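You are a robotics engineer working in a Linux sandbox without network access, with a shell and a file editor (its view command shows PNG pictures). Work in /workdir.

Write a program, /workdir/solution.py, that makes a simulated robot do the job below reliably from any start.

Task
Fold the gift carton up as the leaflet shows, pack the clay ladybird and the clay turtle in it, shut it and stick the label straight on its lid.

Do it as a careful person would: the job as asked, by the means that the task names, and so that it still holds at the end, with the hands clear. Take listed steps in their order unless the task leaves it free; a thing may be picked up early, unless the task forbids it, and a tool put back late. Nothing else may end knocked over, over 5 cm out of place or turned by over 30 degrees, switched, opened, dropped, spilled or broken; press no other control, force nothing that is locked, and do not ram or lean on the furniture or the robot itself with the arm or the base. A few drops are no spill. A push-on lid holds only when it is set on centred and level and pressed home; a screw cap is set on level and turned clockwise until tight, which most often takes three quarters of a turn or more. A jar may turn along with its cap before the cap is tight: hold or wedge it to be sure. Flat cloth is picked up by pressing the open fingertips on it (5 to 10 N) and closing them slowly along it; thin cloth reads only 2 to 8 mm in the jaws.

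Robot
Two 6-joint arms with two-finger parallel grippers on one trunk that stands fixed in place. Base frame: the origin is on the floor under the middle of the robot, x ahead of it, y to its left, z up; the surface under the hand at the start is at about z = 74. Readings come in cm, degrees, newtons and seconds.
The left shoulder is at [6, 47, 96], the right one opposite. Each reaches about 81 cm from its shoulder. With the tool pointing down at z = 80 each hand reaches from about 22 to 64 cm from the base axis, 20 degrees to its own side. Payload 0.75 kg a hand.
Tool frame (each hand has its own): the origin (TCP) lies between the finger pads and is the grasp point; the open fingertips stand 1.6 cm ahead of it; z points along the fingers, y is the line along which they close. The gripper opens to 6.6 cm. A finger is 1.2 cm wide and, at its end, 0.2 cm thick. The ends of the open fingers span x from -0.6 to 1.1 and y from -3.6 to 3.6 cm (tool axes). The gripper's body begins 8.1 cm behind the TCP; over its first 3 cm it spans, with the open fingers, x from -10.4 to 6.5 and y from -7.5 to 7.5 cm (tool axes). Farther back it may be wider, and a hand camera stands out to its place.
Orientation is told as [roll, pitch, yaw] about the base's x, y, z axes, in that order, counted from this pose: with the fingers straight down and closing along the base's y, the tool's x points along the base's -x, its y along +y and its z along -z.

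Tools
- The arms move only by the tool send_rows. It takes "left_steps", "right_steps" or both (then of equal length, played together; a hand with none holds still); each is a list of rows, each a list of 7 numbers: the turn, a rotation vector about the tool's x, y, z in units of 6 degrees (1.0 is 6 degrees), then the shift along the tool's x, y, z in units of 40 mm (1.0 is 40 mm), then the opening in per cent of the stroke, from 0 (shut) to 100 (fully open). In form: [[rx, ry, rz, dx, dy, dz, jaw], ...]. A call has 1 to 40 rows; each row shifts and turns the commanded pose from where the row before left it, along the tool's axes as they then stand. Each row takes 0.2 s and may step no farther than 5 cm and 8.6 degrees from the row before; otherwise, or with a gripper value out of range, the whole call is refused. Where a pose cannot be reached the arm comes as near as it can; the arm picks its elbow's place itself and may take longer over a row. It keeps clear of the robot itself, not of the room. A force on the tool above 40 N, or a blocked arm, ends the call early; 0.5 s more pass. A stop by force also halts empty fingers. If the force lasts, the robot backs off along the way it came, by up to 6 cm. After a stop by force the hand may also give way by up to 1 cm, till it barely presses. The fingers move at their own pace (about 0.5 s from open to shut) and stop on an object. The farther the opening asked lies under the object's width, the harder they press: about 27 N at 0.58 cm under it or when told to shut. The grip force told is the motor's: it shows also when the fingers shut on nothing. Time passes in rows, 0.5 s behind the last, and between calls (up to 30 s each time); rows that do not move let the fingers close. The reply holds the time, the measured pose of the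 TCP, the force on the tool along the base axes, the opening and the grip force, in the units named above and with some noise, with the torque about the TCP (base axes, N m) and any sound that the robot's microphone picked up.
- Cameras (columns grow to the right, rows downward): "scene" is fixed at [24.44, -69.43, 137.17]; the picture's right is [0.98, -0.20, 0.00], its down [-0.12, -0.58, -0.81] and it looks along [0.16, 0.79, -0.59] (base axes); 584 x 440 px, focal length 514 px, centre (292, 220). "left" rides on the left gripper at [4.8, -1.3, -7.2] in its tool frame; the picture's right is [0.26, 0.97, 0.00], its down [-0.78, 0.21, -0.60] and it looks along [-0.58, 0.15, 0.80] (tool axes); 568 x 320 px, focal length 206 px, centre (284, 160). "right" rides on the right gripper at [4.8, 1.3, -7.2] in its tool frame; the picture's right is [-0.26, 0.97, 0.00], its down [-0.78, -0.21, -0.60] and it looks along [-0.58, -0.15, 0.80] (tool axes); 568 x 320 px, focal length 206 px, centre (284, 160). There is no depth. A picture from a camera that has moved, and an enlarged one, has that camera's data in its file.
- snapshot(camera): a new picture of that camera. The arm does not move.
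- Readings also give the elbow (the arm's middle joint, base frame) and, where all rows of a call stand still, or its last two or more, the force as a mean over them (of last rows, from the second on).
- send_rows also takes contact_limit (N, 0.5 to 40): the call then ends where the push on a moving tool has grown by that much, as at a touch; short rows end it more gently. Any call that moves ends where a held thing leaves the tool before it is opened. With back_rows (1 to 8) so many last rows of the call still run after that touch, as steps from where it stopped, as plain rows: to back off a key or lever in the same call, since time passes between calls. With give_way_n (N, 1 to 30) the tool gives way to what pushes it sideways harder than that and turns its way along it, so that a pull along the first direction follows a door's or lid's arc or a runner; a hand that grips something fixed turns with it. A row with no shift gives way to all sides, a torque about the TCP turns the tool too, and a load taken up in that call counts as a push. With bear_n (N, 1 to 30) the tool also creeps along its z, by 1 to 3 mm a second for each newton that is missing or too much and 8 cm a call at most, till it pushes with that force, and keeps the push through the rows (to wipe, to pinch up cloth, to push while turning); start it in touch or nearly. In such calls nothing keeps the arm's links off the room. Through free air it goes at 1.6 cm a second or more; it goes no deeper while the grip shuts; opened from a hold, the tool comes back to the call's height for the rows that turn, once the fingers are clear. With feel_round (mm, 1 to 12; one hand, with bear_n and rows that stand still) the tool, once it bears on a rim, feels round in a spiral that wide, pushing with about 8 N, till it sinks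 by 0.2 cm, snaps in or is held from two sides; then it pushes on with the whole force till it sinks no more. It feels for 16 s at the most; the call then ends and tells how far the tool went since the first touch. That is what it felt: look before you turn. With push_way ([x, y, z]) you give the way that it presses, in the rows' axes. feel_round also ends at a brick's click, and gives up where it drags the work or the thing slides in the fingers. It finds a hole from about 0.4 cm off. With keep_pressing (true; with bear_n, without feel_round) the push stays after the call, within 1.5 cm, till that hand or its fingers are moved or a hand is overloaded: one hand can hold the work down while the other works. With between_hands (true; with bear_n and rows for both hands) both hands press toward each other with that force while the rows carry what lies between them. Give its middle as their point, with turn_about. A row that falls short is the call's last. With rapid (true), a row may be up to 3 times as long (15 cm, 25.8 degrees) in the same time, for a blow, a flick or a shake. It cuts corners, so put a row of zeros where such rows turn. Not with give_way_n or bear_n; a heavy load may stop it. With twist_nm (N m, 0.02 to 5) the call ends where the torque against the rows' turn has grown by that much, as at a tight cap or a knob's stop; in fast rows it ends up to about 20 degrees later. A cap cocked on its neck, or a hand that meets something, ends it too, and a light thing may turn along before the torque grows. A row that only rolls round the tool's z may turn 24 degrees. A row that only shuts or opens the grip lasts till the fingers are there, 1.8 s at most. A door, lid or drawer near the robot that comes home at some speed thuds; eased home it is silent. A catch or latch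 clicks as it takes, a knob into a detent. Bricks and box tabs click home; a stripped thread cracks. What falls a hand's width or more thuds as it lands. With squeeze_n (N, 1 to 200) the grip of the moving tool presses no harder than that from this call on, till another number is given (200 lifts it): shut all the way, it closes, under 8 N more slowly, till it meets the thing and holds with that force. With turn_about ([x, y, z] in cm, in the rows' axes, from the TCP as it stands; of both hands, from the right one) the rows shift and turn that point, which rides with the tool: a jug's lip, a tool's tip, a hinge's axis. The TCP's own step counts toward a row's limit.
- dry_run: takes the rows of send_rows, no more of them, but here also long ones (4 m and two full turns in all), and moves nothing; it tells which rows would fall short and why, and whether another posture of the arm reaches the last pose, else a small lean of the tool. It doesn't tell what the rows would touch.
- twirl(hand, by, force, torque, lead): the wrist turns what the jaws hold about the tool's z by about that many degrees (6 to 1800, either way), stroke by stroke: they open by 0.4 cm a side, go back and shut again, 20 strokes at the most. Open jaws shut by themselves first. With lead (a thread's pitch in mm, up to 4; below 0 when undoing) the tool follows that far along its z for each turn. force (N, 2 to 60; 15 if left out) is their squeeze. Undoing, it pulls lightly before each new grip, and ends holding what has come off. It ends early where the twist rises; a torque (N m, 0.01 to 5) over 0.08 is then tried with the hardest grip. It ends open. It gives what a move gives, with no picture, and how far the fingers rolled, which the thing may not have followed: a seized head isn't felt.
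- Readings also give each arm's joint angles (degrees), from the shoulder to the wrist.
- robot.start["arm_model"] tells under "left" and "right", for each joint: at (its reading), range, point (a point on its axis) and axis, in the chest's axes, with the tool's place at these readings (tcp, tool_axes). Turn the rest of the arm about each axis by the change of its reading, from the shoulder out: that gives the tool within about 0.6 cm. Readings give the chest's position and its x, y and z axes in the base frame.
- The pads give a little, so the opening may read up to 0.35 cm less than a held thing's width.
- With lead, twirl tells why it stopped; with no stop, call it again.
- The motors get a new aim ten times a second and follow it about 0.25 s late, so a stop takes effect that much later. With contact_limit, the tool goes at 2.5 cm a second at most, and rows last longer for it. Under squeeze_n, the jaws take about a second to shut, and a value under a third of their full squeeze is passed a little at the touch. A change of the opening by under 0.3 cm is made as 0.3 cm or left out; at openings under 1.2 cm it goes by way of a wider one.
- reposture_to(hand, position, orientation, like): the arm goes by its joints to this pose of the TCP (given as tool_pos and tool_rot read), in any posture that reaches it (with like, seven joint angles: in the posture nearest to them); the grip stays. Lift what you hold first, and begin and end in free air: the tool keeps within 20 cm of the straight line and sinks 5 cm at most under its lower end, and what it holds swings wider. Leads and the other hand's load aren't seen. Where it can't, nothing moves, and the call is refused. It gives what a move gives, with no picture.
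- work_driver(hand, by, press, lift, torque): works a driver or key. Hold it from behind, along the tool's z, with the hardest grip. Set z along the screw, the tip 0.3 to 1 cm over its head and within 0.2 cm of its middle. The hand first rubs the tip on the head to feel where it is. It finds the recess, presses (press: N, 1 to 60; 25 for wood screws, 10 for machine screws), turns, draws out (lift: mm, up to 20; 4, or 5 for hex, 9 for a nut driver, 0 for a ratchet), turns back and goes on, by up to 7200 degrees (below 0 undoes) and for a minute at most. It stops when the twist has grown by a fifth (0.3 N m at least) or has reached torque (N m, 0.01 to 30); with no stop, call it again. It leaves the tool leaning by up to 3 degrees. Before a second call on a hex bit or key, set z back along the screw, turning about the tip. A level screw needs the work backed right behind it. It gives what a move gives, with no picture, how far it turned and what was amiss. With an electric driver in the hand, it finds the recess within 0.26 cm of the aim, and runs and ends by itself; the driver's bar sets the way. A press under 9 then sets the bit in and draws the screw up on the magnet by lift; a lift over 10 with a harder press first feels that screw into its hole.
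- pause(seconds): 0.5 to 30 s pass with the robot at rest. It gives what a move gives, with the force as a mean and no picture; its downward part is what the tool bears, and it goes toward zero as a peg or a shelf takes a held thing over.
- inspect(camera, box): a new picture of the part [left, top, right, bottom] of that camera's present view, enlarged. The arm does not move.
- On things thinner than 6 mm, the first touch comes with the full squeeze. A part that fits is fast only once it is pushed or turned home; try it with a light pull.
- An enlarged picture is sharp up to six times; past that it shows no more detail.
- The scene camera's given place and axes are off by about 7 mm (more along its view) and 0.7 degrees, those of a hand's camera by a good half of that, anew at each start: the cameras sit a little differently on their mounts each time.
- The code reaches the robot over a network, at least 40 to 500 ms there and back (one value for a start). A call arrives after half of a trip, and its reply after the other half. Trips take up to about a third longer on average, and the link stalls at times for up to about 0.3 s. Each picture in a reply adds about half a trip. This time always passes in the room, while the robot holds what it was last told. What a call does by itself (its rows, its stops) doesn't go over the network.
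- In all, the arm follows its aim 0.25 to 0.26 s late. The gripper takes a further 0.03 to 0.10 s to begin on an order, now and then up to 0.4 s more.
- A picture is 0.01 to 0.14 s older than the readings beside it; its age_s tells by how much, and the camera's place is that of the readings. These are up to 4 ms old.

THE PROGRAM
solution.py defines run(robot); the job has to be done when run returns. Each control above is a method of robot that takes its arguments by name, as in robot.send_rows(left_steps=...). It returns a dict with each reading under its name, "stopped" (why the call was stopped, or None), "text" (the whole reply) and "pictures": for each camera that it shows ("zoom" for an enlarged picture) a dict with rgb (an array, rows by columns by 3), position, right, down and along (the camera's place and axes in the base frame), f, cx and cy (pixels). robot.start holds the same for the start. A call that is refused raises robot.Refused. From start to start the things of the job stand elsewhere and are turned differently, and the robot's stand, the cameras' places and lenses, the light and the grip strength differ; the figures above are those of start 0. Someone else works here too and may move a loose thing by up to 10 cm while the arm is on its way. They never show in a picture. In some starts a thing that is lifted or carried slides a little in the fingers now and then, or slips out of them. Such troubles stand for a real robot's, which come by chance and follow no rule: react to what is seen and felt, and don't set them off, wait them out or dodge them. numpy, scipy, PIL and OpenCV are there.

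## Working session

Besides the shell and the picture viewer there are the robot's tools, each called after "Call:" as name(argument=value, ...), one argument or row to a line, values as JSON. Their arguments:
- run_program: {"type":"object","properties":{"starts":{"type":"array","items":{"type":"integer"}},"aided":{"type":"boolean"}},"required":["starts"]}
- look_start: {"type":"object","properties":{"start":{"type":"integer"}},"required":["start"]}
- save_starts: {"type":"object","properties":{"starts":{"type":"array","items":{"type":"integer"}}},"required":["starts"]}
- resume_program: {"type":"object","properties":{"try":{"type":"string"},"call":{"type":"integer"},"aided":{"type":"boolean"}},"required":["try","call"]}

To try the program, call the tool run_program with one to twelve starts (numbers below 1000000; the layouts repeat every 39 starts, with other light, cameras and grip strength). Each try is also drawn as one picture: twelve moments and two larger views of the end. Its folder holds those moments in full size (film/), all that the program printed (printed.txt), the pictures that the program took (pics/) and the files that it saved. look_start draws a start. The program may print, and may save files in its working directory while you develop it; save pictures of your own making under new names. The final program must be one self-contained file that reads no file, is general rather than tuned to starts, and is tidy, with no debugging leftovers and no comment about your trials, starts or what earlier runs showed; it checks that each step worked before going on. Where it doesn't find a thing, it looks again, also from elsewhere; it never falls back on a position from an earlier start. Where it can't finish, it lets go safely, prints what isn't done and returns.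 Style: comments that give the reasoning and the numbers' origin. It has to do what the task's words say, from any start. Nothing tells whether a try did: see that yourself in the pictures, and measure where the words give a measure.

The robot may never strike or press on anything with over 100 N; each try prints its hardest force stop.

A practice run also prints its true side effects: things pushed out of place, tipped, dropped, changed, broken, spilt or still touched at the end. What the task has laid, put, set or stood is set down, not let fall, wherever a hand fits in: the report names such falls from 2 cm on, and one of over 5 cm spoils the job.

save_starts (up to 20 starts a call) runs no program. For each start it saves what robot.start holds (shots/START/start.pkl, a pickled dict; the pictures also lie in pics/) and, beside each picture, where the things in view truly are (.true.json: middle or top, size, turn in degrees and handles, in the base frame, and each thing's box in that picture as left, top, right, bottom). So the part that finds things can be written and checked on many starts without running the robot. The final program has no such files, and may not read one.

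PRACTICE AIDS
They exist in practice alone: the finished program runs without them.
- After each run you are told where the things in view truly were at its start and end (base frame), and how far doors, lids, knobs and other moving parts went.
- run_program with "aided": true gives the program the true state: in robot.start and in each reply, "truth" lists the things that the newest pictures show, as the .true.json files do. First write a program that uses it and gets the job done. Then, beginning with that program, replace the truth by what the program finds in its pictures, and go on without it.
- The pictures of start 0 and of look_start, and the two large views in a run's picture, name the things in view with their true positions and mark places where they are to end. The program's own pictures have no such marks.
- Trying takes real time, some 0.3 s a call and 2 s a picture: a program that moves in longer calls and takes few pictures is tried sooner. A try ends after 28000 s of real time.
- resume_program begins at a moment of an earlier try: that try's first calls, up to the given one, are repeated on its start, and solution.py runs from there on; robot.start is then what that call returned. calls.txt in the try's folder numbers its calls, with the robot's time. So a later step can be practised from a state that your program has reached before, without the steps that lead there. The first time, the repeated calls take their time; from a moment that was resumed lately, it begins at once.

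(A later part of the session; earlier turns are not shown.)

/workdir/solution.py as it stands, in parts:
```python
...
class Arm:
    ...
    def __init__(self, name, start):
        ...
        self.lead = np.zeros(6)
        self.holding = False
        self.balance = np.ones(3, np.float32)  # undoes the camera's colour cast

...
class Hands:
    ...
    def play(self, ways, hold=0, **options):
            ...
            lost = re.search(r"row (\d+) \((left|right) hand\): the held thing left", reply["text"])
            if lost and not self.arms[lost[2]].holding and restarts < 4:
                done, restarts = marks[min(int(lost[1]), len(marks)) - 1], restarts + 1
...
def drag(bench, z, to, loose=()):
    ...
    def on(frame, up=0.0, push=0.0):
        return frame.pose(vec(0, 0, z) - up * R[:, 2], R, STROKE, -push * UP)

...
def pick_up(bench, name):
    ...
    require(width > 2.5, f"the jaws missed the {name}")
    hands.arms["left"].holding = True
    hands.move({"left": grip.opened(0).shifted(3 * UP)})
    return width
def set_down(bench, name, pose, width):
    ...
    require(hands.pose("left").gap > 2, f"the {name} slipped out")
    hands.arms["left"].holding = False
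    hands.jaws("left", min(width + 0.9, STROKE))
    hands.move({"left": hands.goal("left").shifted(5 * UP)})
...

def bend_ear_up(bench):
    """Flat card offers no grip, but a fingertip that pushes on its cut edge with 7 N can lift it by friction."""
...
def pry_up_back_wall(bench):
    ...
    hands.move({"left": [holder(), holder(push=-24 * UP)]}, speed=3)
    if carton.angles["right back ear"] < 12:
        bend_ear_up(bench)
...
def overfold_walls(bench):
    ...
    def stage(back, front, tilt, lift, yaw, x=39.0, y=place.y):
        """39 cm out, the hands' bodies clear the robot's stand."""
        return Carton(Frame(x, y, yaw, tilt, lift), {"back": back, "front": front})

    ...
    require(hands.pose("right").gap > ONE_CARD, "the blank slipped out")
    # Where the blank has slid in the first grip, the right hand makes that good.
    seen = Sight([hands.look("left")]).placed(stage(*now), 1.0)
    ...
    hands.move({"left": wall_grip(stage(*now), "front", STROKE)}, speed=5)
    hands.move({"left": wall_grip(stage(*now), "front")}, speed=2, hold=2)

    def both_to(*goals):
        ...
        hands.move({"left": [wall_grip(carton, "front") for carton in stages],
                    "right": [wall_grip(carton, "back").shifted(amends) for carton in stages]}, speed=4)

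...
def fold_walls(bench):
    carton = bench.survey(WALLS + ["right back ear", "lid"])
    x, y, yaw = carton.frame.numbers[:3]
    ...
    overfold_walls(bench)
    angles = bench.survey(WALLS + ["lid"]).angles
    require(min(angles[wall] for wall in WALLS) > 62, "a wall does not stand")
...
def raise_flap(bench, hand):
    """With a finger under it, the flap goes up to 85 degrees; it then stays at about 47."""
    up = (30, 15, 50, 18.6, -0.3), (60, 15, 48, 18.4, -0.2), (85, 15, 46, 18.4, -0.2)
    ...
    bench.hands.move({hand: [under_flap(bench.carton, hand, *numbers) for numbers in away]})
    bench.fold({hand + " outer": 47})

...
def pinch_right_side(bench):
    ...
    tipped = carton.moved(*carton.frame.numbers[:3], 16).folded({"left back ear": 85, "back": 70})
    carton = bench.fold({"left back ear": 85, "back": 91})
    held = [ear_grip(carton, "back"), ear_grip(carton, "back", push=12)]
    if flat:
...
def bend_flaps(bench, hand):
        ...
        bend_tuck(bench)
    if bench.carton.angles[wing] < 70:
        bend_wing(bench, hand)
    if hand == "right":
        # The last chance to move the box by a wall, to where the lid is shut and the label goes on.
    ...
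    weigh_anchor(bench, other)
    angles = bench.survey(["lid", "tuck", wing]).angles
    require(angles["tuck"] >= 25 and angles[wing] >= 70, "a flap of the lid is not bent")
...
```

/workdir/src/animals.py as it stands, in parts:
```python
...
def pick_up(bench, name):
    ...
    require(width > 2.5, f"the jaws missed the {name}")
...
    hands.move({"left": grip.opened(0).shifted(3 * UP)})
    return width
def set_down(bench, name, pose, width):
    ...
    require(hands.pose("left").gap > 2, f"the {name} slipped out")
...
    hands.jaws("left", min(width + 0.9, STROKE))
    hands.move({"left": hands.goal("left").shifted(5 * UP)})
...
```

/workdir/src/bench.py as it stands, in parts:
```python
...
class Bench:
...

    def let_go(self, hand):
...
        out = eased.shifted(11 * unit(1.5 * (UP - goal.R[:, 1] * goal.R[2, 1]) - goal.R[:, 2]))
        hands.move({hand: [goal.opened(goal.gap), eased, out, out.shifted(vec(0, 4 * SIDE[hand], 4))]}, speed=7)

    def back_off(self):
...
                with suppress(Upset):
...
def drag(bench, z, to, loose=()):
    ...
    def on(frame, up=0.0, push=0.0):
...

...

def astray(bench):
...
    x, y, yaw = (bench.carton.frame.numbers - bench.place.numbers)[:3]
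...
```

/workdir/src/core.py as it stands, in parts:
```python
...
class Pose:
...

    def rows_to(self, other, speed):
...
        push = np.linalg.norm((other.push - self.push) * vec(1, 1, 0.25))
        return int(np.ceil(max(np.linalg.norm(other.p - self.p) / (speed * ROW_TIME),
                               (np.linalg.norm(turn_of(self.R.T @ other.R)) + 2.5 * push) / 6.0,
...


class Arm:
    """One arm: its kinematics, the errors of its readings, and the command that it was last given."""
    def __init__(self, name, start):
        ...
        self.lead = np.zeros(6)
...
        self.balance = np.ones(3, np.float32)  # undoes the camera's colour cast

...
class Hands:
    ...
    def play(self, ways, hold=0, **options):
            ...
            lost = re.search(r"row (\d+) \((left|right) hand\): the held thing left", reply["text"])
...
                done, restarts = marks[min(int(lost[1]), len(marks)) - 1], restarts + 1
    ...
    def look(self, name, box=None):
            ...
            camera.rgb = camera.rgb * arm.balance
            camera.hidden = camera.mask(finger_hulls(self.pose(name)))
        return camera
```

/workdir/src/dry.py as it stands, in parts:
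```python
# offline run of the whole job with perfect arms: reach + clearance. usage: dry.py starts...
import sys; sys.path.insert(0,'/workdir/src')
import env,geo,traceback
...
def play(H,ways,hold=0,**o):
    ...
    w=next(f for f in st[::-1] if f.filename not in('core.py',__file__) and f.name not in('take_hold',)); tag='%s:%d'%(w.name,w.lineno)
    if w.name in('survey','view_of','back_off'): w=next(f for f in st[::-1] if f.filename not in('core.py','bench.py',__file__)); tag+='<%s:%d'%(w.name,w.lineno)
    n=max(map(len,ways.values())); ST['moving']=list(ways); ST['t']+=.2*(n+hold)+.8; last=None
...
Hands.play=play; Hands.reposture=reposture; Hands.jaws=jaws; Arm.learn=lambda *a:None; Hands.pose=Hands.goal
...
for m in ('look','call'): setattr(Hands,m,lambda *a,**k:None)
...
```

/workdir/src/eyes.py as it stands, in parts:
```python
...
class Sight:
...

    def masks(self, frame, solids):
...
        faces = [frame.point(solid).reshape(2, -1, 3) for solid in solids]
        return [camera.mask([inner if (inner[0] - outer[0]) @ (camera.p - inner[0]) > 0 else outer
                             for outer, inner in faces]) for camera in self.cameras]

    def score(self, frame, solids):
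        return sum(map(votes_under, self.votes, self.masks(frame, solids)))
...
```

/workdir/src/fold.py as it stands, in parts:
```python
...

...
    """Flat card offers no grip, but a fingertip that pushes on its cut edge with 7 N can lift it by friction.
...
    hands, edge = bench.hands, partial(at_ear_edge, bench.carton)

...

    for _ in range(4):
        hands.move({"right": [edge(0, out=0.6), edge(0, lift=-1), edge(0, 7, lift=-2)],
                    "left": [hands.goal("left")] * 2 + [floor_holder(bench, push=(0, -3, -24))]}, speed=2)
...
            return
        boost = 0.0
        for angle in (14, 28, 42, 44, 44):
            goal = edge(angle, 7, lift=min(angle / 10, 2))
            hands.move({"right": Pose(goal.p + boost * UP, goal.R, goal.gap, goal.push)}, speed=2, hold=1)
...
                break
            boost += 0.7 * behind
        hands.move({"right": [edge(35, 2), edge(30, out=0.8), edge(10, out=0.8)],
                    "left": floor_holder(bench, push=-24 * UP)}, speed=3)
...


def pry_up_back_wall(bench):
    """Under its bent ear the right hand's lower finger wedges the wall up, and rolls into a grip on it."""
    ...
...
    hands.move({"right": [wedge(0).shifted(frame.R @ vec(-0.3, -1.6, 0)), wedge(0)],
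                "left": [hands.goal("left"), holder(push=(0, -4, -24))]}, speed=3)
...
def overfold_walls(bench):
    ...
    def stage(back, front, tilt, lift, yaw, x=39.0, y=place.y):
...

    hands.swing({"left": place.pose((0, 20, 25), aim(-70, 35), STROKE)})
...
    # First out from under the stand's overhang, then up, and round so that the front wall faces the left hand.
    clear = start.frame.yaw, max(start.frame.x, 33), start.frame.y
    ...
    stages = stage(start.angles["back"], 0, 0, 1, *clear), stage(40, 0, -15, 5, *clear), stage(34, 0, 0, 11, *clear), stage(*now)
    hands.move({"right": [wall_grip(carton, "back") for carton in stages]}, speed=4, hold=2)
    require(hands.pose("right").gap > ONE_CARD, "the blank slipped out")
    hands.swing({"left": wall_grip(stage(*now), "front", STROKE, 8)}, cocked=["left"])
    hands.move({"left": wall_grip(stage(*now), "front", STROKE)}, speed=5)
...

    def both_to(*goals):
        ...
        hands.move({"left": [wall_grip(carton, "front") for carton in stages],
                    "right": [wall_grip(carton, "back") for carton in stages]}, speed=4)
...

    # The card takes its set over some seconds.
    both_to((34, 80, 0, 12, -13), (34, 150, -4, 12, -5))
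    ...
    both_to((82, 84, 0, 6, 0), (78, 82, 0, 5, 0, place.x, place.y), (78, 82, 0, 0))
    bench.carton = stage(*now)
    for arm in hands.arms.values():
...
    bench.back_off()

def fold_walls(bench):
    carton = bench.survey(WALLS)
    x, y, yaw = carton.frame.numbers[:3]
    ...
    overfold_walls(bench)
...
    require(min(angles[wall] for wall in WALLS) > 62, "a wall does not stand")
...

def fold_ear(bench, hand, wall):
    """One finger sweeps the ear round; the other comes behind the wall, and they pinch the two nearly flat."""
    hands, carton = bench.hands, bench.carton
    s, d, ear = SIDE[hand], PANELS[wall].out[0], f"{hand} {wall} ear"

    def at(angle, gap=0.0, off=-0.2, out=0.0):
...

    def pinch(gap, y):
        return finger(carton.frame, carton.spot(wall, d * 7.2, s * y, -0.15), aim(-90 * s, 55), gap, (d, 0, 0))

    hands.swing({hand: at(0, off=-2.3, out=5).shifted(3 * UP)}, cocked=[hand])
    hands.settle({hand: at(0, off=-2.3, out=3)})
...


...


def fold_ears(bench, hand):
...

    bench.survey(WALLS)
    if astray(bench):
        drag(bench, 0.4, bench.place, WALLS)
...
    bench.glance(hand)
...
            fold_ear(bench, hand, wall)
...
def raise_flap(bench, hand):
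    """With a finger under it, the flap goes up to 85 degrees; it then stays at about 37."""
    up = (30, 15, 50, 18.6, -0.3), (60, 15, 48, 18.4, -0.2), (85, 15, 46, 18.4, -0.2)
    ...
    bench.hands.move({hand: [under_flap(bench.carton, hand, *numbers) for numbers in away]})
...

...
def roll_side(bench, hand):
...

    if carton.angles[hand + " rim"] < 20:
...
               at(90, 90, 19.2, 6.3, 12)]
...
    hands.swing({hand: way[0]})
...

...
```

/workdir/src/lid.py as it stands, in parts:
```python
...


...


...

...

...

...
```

```bash
cd /workdir/src; cat > /tmp/e.py <<'E'
import sys; sys.path.insert(0,'/workdir/src')
from ed import sub
sub('core.py',('    def rows_to(self','class Arm'),'''    def rows_to(self, other, speed):
        """Rows for an even pace; a sideways newton winds the command up by about 1 cm and 2 degrees. The jaws are
        a row or two out of step with the arm, so they go slowly, or a single fingertip would leave its line."""
        push = np.linalg.norm((other.push - self.push) * vec(1, 1, 0.25))
        return int(np.ceil(max(np.linalg.norm(other.p - self.p) / (speed * ROW_TIME),
                               (np.linalg.norm(turn_of(self.R.T @ other.R)) + 2.5 * push) / 6.0,
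                               abs(other.gap - self.gap) / 0.5, 1) - 0.05))


''',
'''        self.holding = False
''','''        self.rest = None  # while the hand carries a thing: a pose in which that stands on the board
''',
'''            if lost and not self.arms[lost[2]].holding and restarts < 4:''','''            if lost and not self.arms[lost[2]].rest and restarts < 4:''',
'''            camera.hidden = camera.mask(finger_hulls(self.pose(name)))''','''            camera.hidden = camera.mask(finger_hulls(self.pose(name)))''')
sub('eyes.py',('    def masks(self','    def score(self'),'''    def masks(self, frame, solids):
        """Of each panel only the face towards the camera is pink; its cut edges are grey."""
        faces = [frame.point(solid).reshape(2, -1, 3) for solid in solids]
        return [camera.mask([inner if (inner[0] - outer[0]) @ (camera.p - inner[0]) > 0 else outer
                             for outer, inner in faces]) for camera in self.cameras]

''')
sub('bench.py',('    def let_go(self','    def back_off'),'''    def let_go(self, hand):
        """Sets down what it alone carries, and leaves in the plane of the open jaws, so that card slides out of them."""
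        hands, arm = self.hands, self.hands.arms[hand]
        rest, arm.rest = arm.rest, None
        if rest and hands.pose(hand).gap > ONE_CARD and not hands.arms[OTHER[hand]].rest:
            hands.move({hand: [rest.shifted((arm.goal.p - rest.p) * UP), rest]}, speed=4)
        goal = arm.goal
        eased = goal.opened(STROKE * (hands.pose(hand).gap > ONE_CARD))
        out = eased.shifted(11 * unit(1.5 * (UP - goal.R[:, 1] * goal.R[2, 1]) - goal.R[:, 2]))
        hands.move({hand: [goal.opened(goal.gap), eased, out, out.shifted(vec(0, 4 * SIDE[hand], 4))]}, speed=7)

''',
'''        for hand in HANDS:
            if self.hands.goal(hand).p[2] < BOARD + 18:''','''        for hand in sorted(HANDS, key=lambda hand: self.hands.pose(hand).gap > ONE_CARD):
            if self.hands.goal(hand).p[2] < BOARD + 20.5:''',
('def astray(bench',None),'''def astray(bench):
    """Too near the stand, or too far from the working place; turned, the carton brings a wrist nearer the stand."""
    x, y, yaw = (bench.carton.frame.numbers - bench.place.numbers)[:3]
    return not (0.35 * abs(yaw) - 3 < x < 4 and abs(y) < 2.5)
''',
'''        return frame.pose(vec(0, 0, z) - up * R[:, 2], R, STROKE, -push * UP)''','''        return frame.pose(vec(0.8, 0, z) - up * R[:, 2], R, STROKE, -push * UP)''')
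sub('animals.py','''    hands.arms["left"].holding = True
''','''    hands.arms["left"].rest = grip.opened(0)
''','''    hands.arms["left"].holding = False
''','''    hands.arms["left"].rest = None
''')
sub('fold.py',('def bend_ear_up(bench','def pry_up_back_wall'),'''def get_under_ear(bench):
    """Flat card offers no grip, but a fingertip that pushes on its cut edge with 7 N can lift it by friction.
    Once the ear keeps 5 degrees of that, the next push goes in underneath."""
    hands, edge = bench.hands, partial(at_ear_edge, bench.carton)

    def is_past(goal):
        return (hands.pose("right").p - goal.p) @ bench.carton.frame.R[:, 1] > 1.2

    for _ in range(4):
        hands.move({"right": [edge(0, out=0.6), edge(0, lift=-1), edge(0, 7, lift=-2)],
                    "left": [hands.goal("left")] * 2 + [floor_holder(bench, push=(0, -3, -24))]}, speed=2)
        if is_past(edge(0)):
            return
        boost = 0.0
        for angle in (14, 28, 42, 44, 44):
            goal = edge(angle, 7, lift=min(angle / 10, 2))
            hands.move({"right": Pose(goal.p + boost * UP, goal.R, goal.gap, goal.push)}, speed=2, hold=1)
            behind = goal.p[2] - hands.pose("right").p[2]
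            if is_past(goal) or angle > 40 and behind < 0.2:
                break
            boost += 0.7 * behind
        hands.move({"right": [edge(35, 2), edge(30, out=0.8), edge(10, out=0.8)],
                    "left": floor_holder(bench, push=-24 * UP)}, speed=3)
    raise Upset("the finger did not get under the ear")


''',
('    if carton.angles["right back ear"] < 12:','    hands.move({"right": [wedge(0).shifted'),'''    get_under_ear(bench)
''',
('    # Where the blank has slid','    hands.swing({"left": wall_grip(stage(*now), "front", STROKE, 8)}'),'',
'''    hands.swing({"left": place.pose((0, 20, 25), aim(-70, 35), STROKE)})
''','''    hands.swing({"left": place.pose((0, 20, 25), aim(-70, 35), STROKE)})
    hands.arms["right"].rest = wall_grip(stage(62, 0, 0, 0, 0, place.x), "back")
''',
'''    hands.move({"left": wall_grip(stage(*now), "front")}, speed=2, hold=2)
''','''    require(hands.jaws("left", 0) > ONE_CARD, "the jaws missed the front wall")
    hands.arms["left"].rest = wall_grip(stage(0, 70, 0, 0, 0, place.x), "front")
''',
'''wall_grip(carton, "back").shifted(amends) for''','''wall_grip(carton, "back") for''',
'''        return Carton(Frame(x, y, yaw, tilt, lift), {"back": back, "front": front})''','''        return Carton(Frame(x, y, yaw, tilt, lift), {"back": back, "front": front, "lid": -3})''',
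'''        """39 cm out, the hands' bodies clear the robot's stand."""''','''        """39 cm out, the hands' bodies clear the robot's stand. The lid hangs back a little."""''',
'''"back") for carton in stages]}, speed=4)

''','''"back") for carton in stages]}, speed=4)
        require(min(hands.pose(hand).gap for hand in HANDS) > ONE_CARD, "a wall slipped out")

''',
'''    bench.carton = stage(*now)
    bench.back_off()''','''    bench.carton = stage(*now)
    for arm in hands.arms.values():
        arm.rest = None
    bench.back_off()''',
'''    carton = bench.survey(WALLS + ["right back ear", "lid"])''','''    carton = bench.survey(WALLS)''',
'''    angles = bench.survey(WALLS + ["lid"]).angles''','''    angles = bench.survey(WALLS).angles''',
('def fold_ear(bench','# -----'),'''def fold_ear(bench, hand, wall):
    """One finger sweeps the ear round; the other comes behind the wall, and they pinch the two nearly flat."""
    hands, carton = bench.hands, bench.carton
    s, d, ear = SIDE[hand], PANELS[wall].out[0], f"{hand} {wall} ear"

    def at(angle, gap=0.0, off=-0.2, out=0.0):
        point = carton.folded({ear: angle}).spot(ear, d * 7.2, s * 11, off) + out * vec(0, 0.55 * s, 0.9)
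        # Rolled at first, so that the tip and not the finger's flank meets the leaning ear, and turned off the stand.
        roll, turn = np.interp(angle, (30, 90), (25, 0)), np.interp(angle, (0, 55), (10 * (d < 0), 0))
        return finger(carton.frame, point, aim(-(90 + turn) * s, 55, d * s * roll), gap, (-d, 0, 0))

    def pinch(gap, y):
        return finger(carton.frame, carton.spot(wall, d * 7.2, s * y, -0.15), aim(-90 * s, 55), gap, (d, 0, 0))

    hands.swing({hand: at(0, off=-2.3, out=5).shifted(3 * UP)}, cocked=[hand])
    hands.settle({hand: at(0, off=-2.3, out=3)})
    hands.move({hand: [at(0, off=-2.3), at(30, off=-0.5), at(55, 0.5, 0), at(75, 3, 0), at(90, 5.5)]}, speed=5)
    hands.move({hand: [at(110, 5.5), at(130, 5), pinch(2.8, 5.8), pinch(0.9, 5.6)]}, speed=3.5)
    bench.fold({ear: 98 if crease_flat(bench, hand) else 20})
    hands.move({hand: [at(130, 5), at(100, 5.5, -0.4), at(95, 5.5, -0.4, 6)]}, speed=6)


def crease_flat(bench, hand):
    """Pinches a fold for some seconds; tells whether the jaws had both of its sides."""
    doubled = bench.hands.jaws(hand, 0, squeeze=15) > 0.42
    bench.hands.call("pause", seconds=3)
    return doubled


def fold_ears(bench, hand):
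    def is_in(wall):
        return bench.carton.angles[f"{hand} {wall} ear"] > 90

    bench.survey(WALLS)
    if astray(bench):
        drag(bench, 0.4, bench.place, WALLS)
    bench.press_floor(OTHER[hand], 0, 1.5 * SIDE[hand])
    bench.glance(hand)
    for wall in 2 * WALLS:
        if not is_in(wall):
            fold_ear(bench, hand, wall)
    bench.back_off()
    require(all(map(is_in, WALLS)), "an ear is not in")


''',
'''it then stays at about 47."""''','''it then stays at about 37."""''','''    bench.fold({hand + " outer": 47})''','''    bench.fold({hand + " outer": 37})''',
('    if carton.angles[hand + " rim"] < 20:','    require(0.6 < hands.jaws'),'''    if carton.angles[hand + " rim"] < 20:
        way = [at(40, 0, 24, 0, 18, 0), at(35, 0, 22.5, 0, 18, -2), at(37, 0, 20, 0, 18, -2), at(50, 10, 19.3, 0, 18, -1.2),
               at(70, 14, 19, 0, 18, -0.5), at(92, 20, 19, 0, 18), at(92, 45, 19, 2, 18), at(90, 70, 19, 5, 15),
               at(90, 90, 19.2, 6.3, 12)]
    else:  # a flap that has sprung open is still curled, and only needs setting upright
        way = [pinch(STROKE, z, 28).shifted(carton.frame.R @ vec(0, s * out, 0))
               for z, out in ((11, 5.5), (3.5, 5), (3.3, 3.5), (4.5, 0))]
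    hands.swing({hand: way[0]})
    hands.move({hand: way[1:]}, speed=5)
    bench.fold({hand + " outer": 50, hand + " rim": 37, hand + " inner": 65})
    hands.move({hand: [pinch(5.2, 4, 10), pinch(4.5, 2.9, 8), pinch(3.2, 2, 4), pinch(2.4, 1.1, 2), pinch(1.5, 1.2, 5)]}, speed=4)
''',
'''    carton = bench.fold({"left back ear": 85, "back": 91})
''','''    # The push adds 3 degrees; past 90, the flap would rub on the lid and fold at the wrong crease.
    carton = bench.fold({"left back ear": 85, "back": 84})
''')
sub('lid.py',
('    hands.move({hand: [at(20, out=4)','def bend_flaps'),'''    hands.move({hand: [at(20, out=4), at(20), at(55, 0.5, 0), at(75, 3), at(90, 5.5), at(110, 5.5), at(130, 5)]}, speed=5)
    hands.move({hand: [pinch(2.8, 4.6), pinch(0.9, 4.2)]}, speed=3)
    if crease_flat(bench, hand):
        bench.fold({wing: 100})
    hands.move({hand: [at(130, 5), at(100, 5.5, -0.4), at(95, 5.5, -0.4, 8)]}, speed=6)


''',
'''    if bench.carton.angles[wing] < 70:
        bend_wing(bench, hand)
''','''    for _ in range(2):
        if bench.carton.angles[wing] < 90:
            bend_wing(bench, hand)
''',
('    angles = bench.survey(["lid", "tuck", wing])','# -----'),'''    angles = bench.survey(["lid", "tuck"]).angles
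    require(angles["tuck"] >= 25 and angles[wing] >= 90, "a flap of the lid is not bent")


''',
('def shut_lid(bench','    bench.fold({"lid": 91, "tuck": 89})'),'''def shut_lid(bench):
    """The open jaws straddle the fold between lid and tuck flap and take it down. Its two sides' pushes add up to
    one straight down, so the box needs no holding. From 106 degrees on, the flap gets in behind the front wall."""
    hands, carton = bench.hands, bench.survey(["lid", "tuck"])
    frame = carton.frame

    def on_tuck(lid, tuck, off=0.0, gap=4.0):
        point = carton.folded({"lid": lid, "tuck": tuck}).spot("tuck", 23.5, 0, -0.15 - off)
        return finger(frame, point, rot_y(25) @ aim(-90, 35), gap, (-1, 0, 0))

    def straddle(lid, tuck, down_tuck, down_lid):
        bent = carton.folded({"lid": lid, "tuck": tuck})
        front, rear = bent.spot("tuck", 20.3 + down_tuck, 0, -0.15), bent.spot("lid", 20.3 - down_lid, 0, -0.15)
        span = rear - front
        R = rot_y(-atan2(span[2], span[0])) @ aim(-90, np.interp(lid, (0, 60), (35, 18)))
        return frame.pose((front + rear) / 2, R, np.linalg.norm(span))

    def on_lid(lid, push=0.0, off=0.0):
        point = carton.folded({"lid": lid, "tuck": 180 - lid}).spot("lid", 15.5, 0, -0.2 - off)
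        return finger(frame, point, rot_y(np.interp(lid, (72, 90), (-12, 0))) @ aim(-90, 15), STROKE, (1, 0, 0), -push * UP)

    hands.swing({"left": on_tuck(0, 52, 4).shifted(vec(0, 12, 0))})
    hands.settle({"left": on_tuck(0, 52, 4)})
    bench.glance("right")
    hands.move({"left": [on_tuck(0, 52), on_tuck(5, 70), on_tuck(15, 82, gap=5.2), straddle(25, 94, 3.2, 4.8)]}, speed=3)
    boost = np.zeros(3)  # what the soft arm gives under the creases' push
    for lid, tuck, *grip in ((34, 97, 3.2, 5.2), (43, 103, 3.2, 5.5), (48, 114, 3.2, 5.7), (52, 118, 3.2, 5.8),
                             (62, 118, 3.1, 5.8), (71, 114, 2.9, 5.5), (77, 106, 2.2, 5.5)):
        boost = np.clip(0.3 * boost - 0.7 * hands.lag("left"), -1, 1)
        hands.move({"left": straddle(lid, tuck, *grip).shifted(boost)}, speed=3, hold=1)
        if lid < 50:
            frame = Sight([hands.look("right")]).placed(Carton(frame, carton.angles).folded({"lid": lid, "tuck": tuck}), 0.3).frame
    hands.move({"left": on_lid(78, 4)}, speed=4)
    hands.move({"left": [on_lid(90, 4), on_lid(90, 16)]}, speed=3, hold=3)
    hands.move({"left": [on_lid(90), on_lid(90, off=8)]}, speed=4)
'''
)
E
python3 /tmp/e.py && grep -n "holding\|amends\|free" *.py | grep -v "^dry\|^geo\|free air" | cut -c1-140; sed -i 's/^Sight.placed=lambda S,k,\*a:k/Sight.placed=lambda S,k,*a:k; env.get_under_ear=lambda B:B.hands.move({"right":env.at_ear_edge(B.carton,0)})/' dry.py; ./d.sh 3 4 | cut -c1-200
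```

```text
bench.py:45:    def survey(self, loose=(), free=HANDS):
bench.py:46:        """Looks where the carton is and how the loose creases stand, with the hands that are free."""
bench.py:49:            hands.swing({hand: self.lookout(hand) for hand in free})
bench.py:50:            sight = Sight([hands.look(hand) for hand in free])
lid.py:100:    one straight down, so the box needs no holding. From 106 degrees on, the flap gets in behind the front wall."""
lid.py:213:    # The free label droops by 5 degrees.
fold_ear:179 l.rail/stand 0.6@3x2; r.rail/stand 0.6@4x2; r.rail/feeder -0.6@4; r.wrist/feeder 0.6@4
fold_ear:180 l.rail/stand 0.5@4x2; r.rail/stand 0.4@3x2; r.rail/feeder -0.7@4; r.wrist/feeder 0.2@4
roll_side:275 l.rail/r.rail 0.4@3x2
pinch_right_side:333 l.rail/r.rail 0.5@3x2
pinch_right_side:334 l.rail/r.rail 0.5@3x2
pinch_right_side:337 l.rail/r.rail 0.5@4x2
pinch_right_side:339 l.rail/r.rail 0.5@4x2
latch_side:300 l.rail/r.rail 0.6@4x2
press_rim:289 l.rail/r.rail 0.3@3x2
press_rim:290 l.rail/r.rail 0.3@3x2
let_go:109 l.rail/r.rail 0.4@3x2; r.d405/feeder -1.2@4; l q5 -0.3@4
peel_label:182 r.f+/feeder 0.5@3x2; r.f+/label 0.2@3x2; r.f-/label -0.0@4x2
peel_label:186 r.f+/feeder 0.6@4x2; r.f+/label 0.1@4x2; r.f-/feeder 0.7@4x2; r.f-/label -0.5@4x2
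overfold_walls:117 r q1 -2.7@4
both_to:130 r.d405/feeder -0.0@4
press_floor:91 l q5 -0.3@4
roll_side:272 l q5 -8.3@4
roll_side:273 l q5 -11.1@4; l JUMP -356.9@4
t 782.9000000000008
```

```bash
cd /workdir; ls src src/dev; wc -l src/*.py
```

```text
src:
air.py
animals.py
bench.py
build.sh
carton.py
core.py
d.sh
dbg.py
dry.py
ed.py
env.py
eyes.py
fold.py
geo.py
lid.py
old
parts.txt
see.py
    15 src/air.py
   128 src/animals.py
   152 src/bench.py
    84 src/carton.py
   428 src/core.py
   103 src/dbg.py
    89 src/dry.py
     8 src/ed.py
     3 src/env.py
   180 src/eyes.py
   393 src/fold.py
    74 src/geo.py
   282 src/lid.py
   280 src/see.py
  2219 totalls: cannot access 'src/dev': No such file or directory
```

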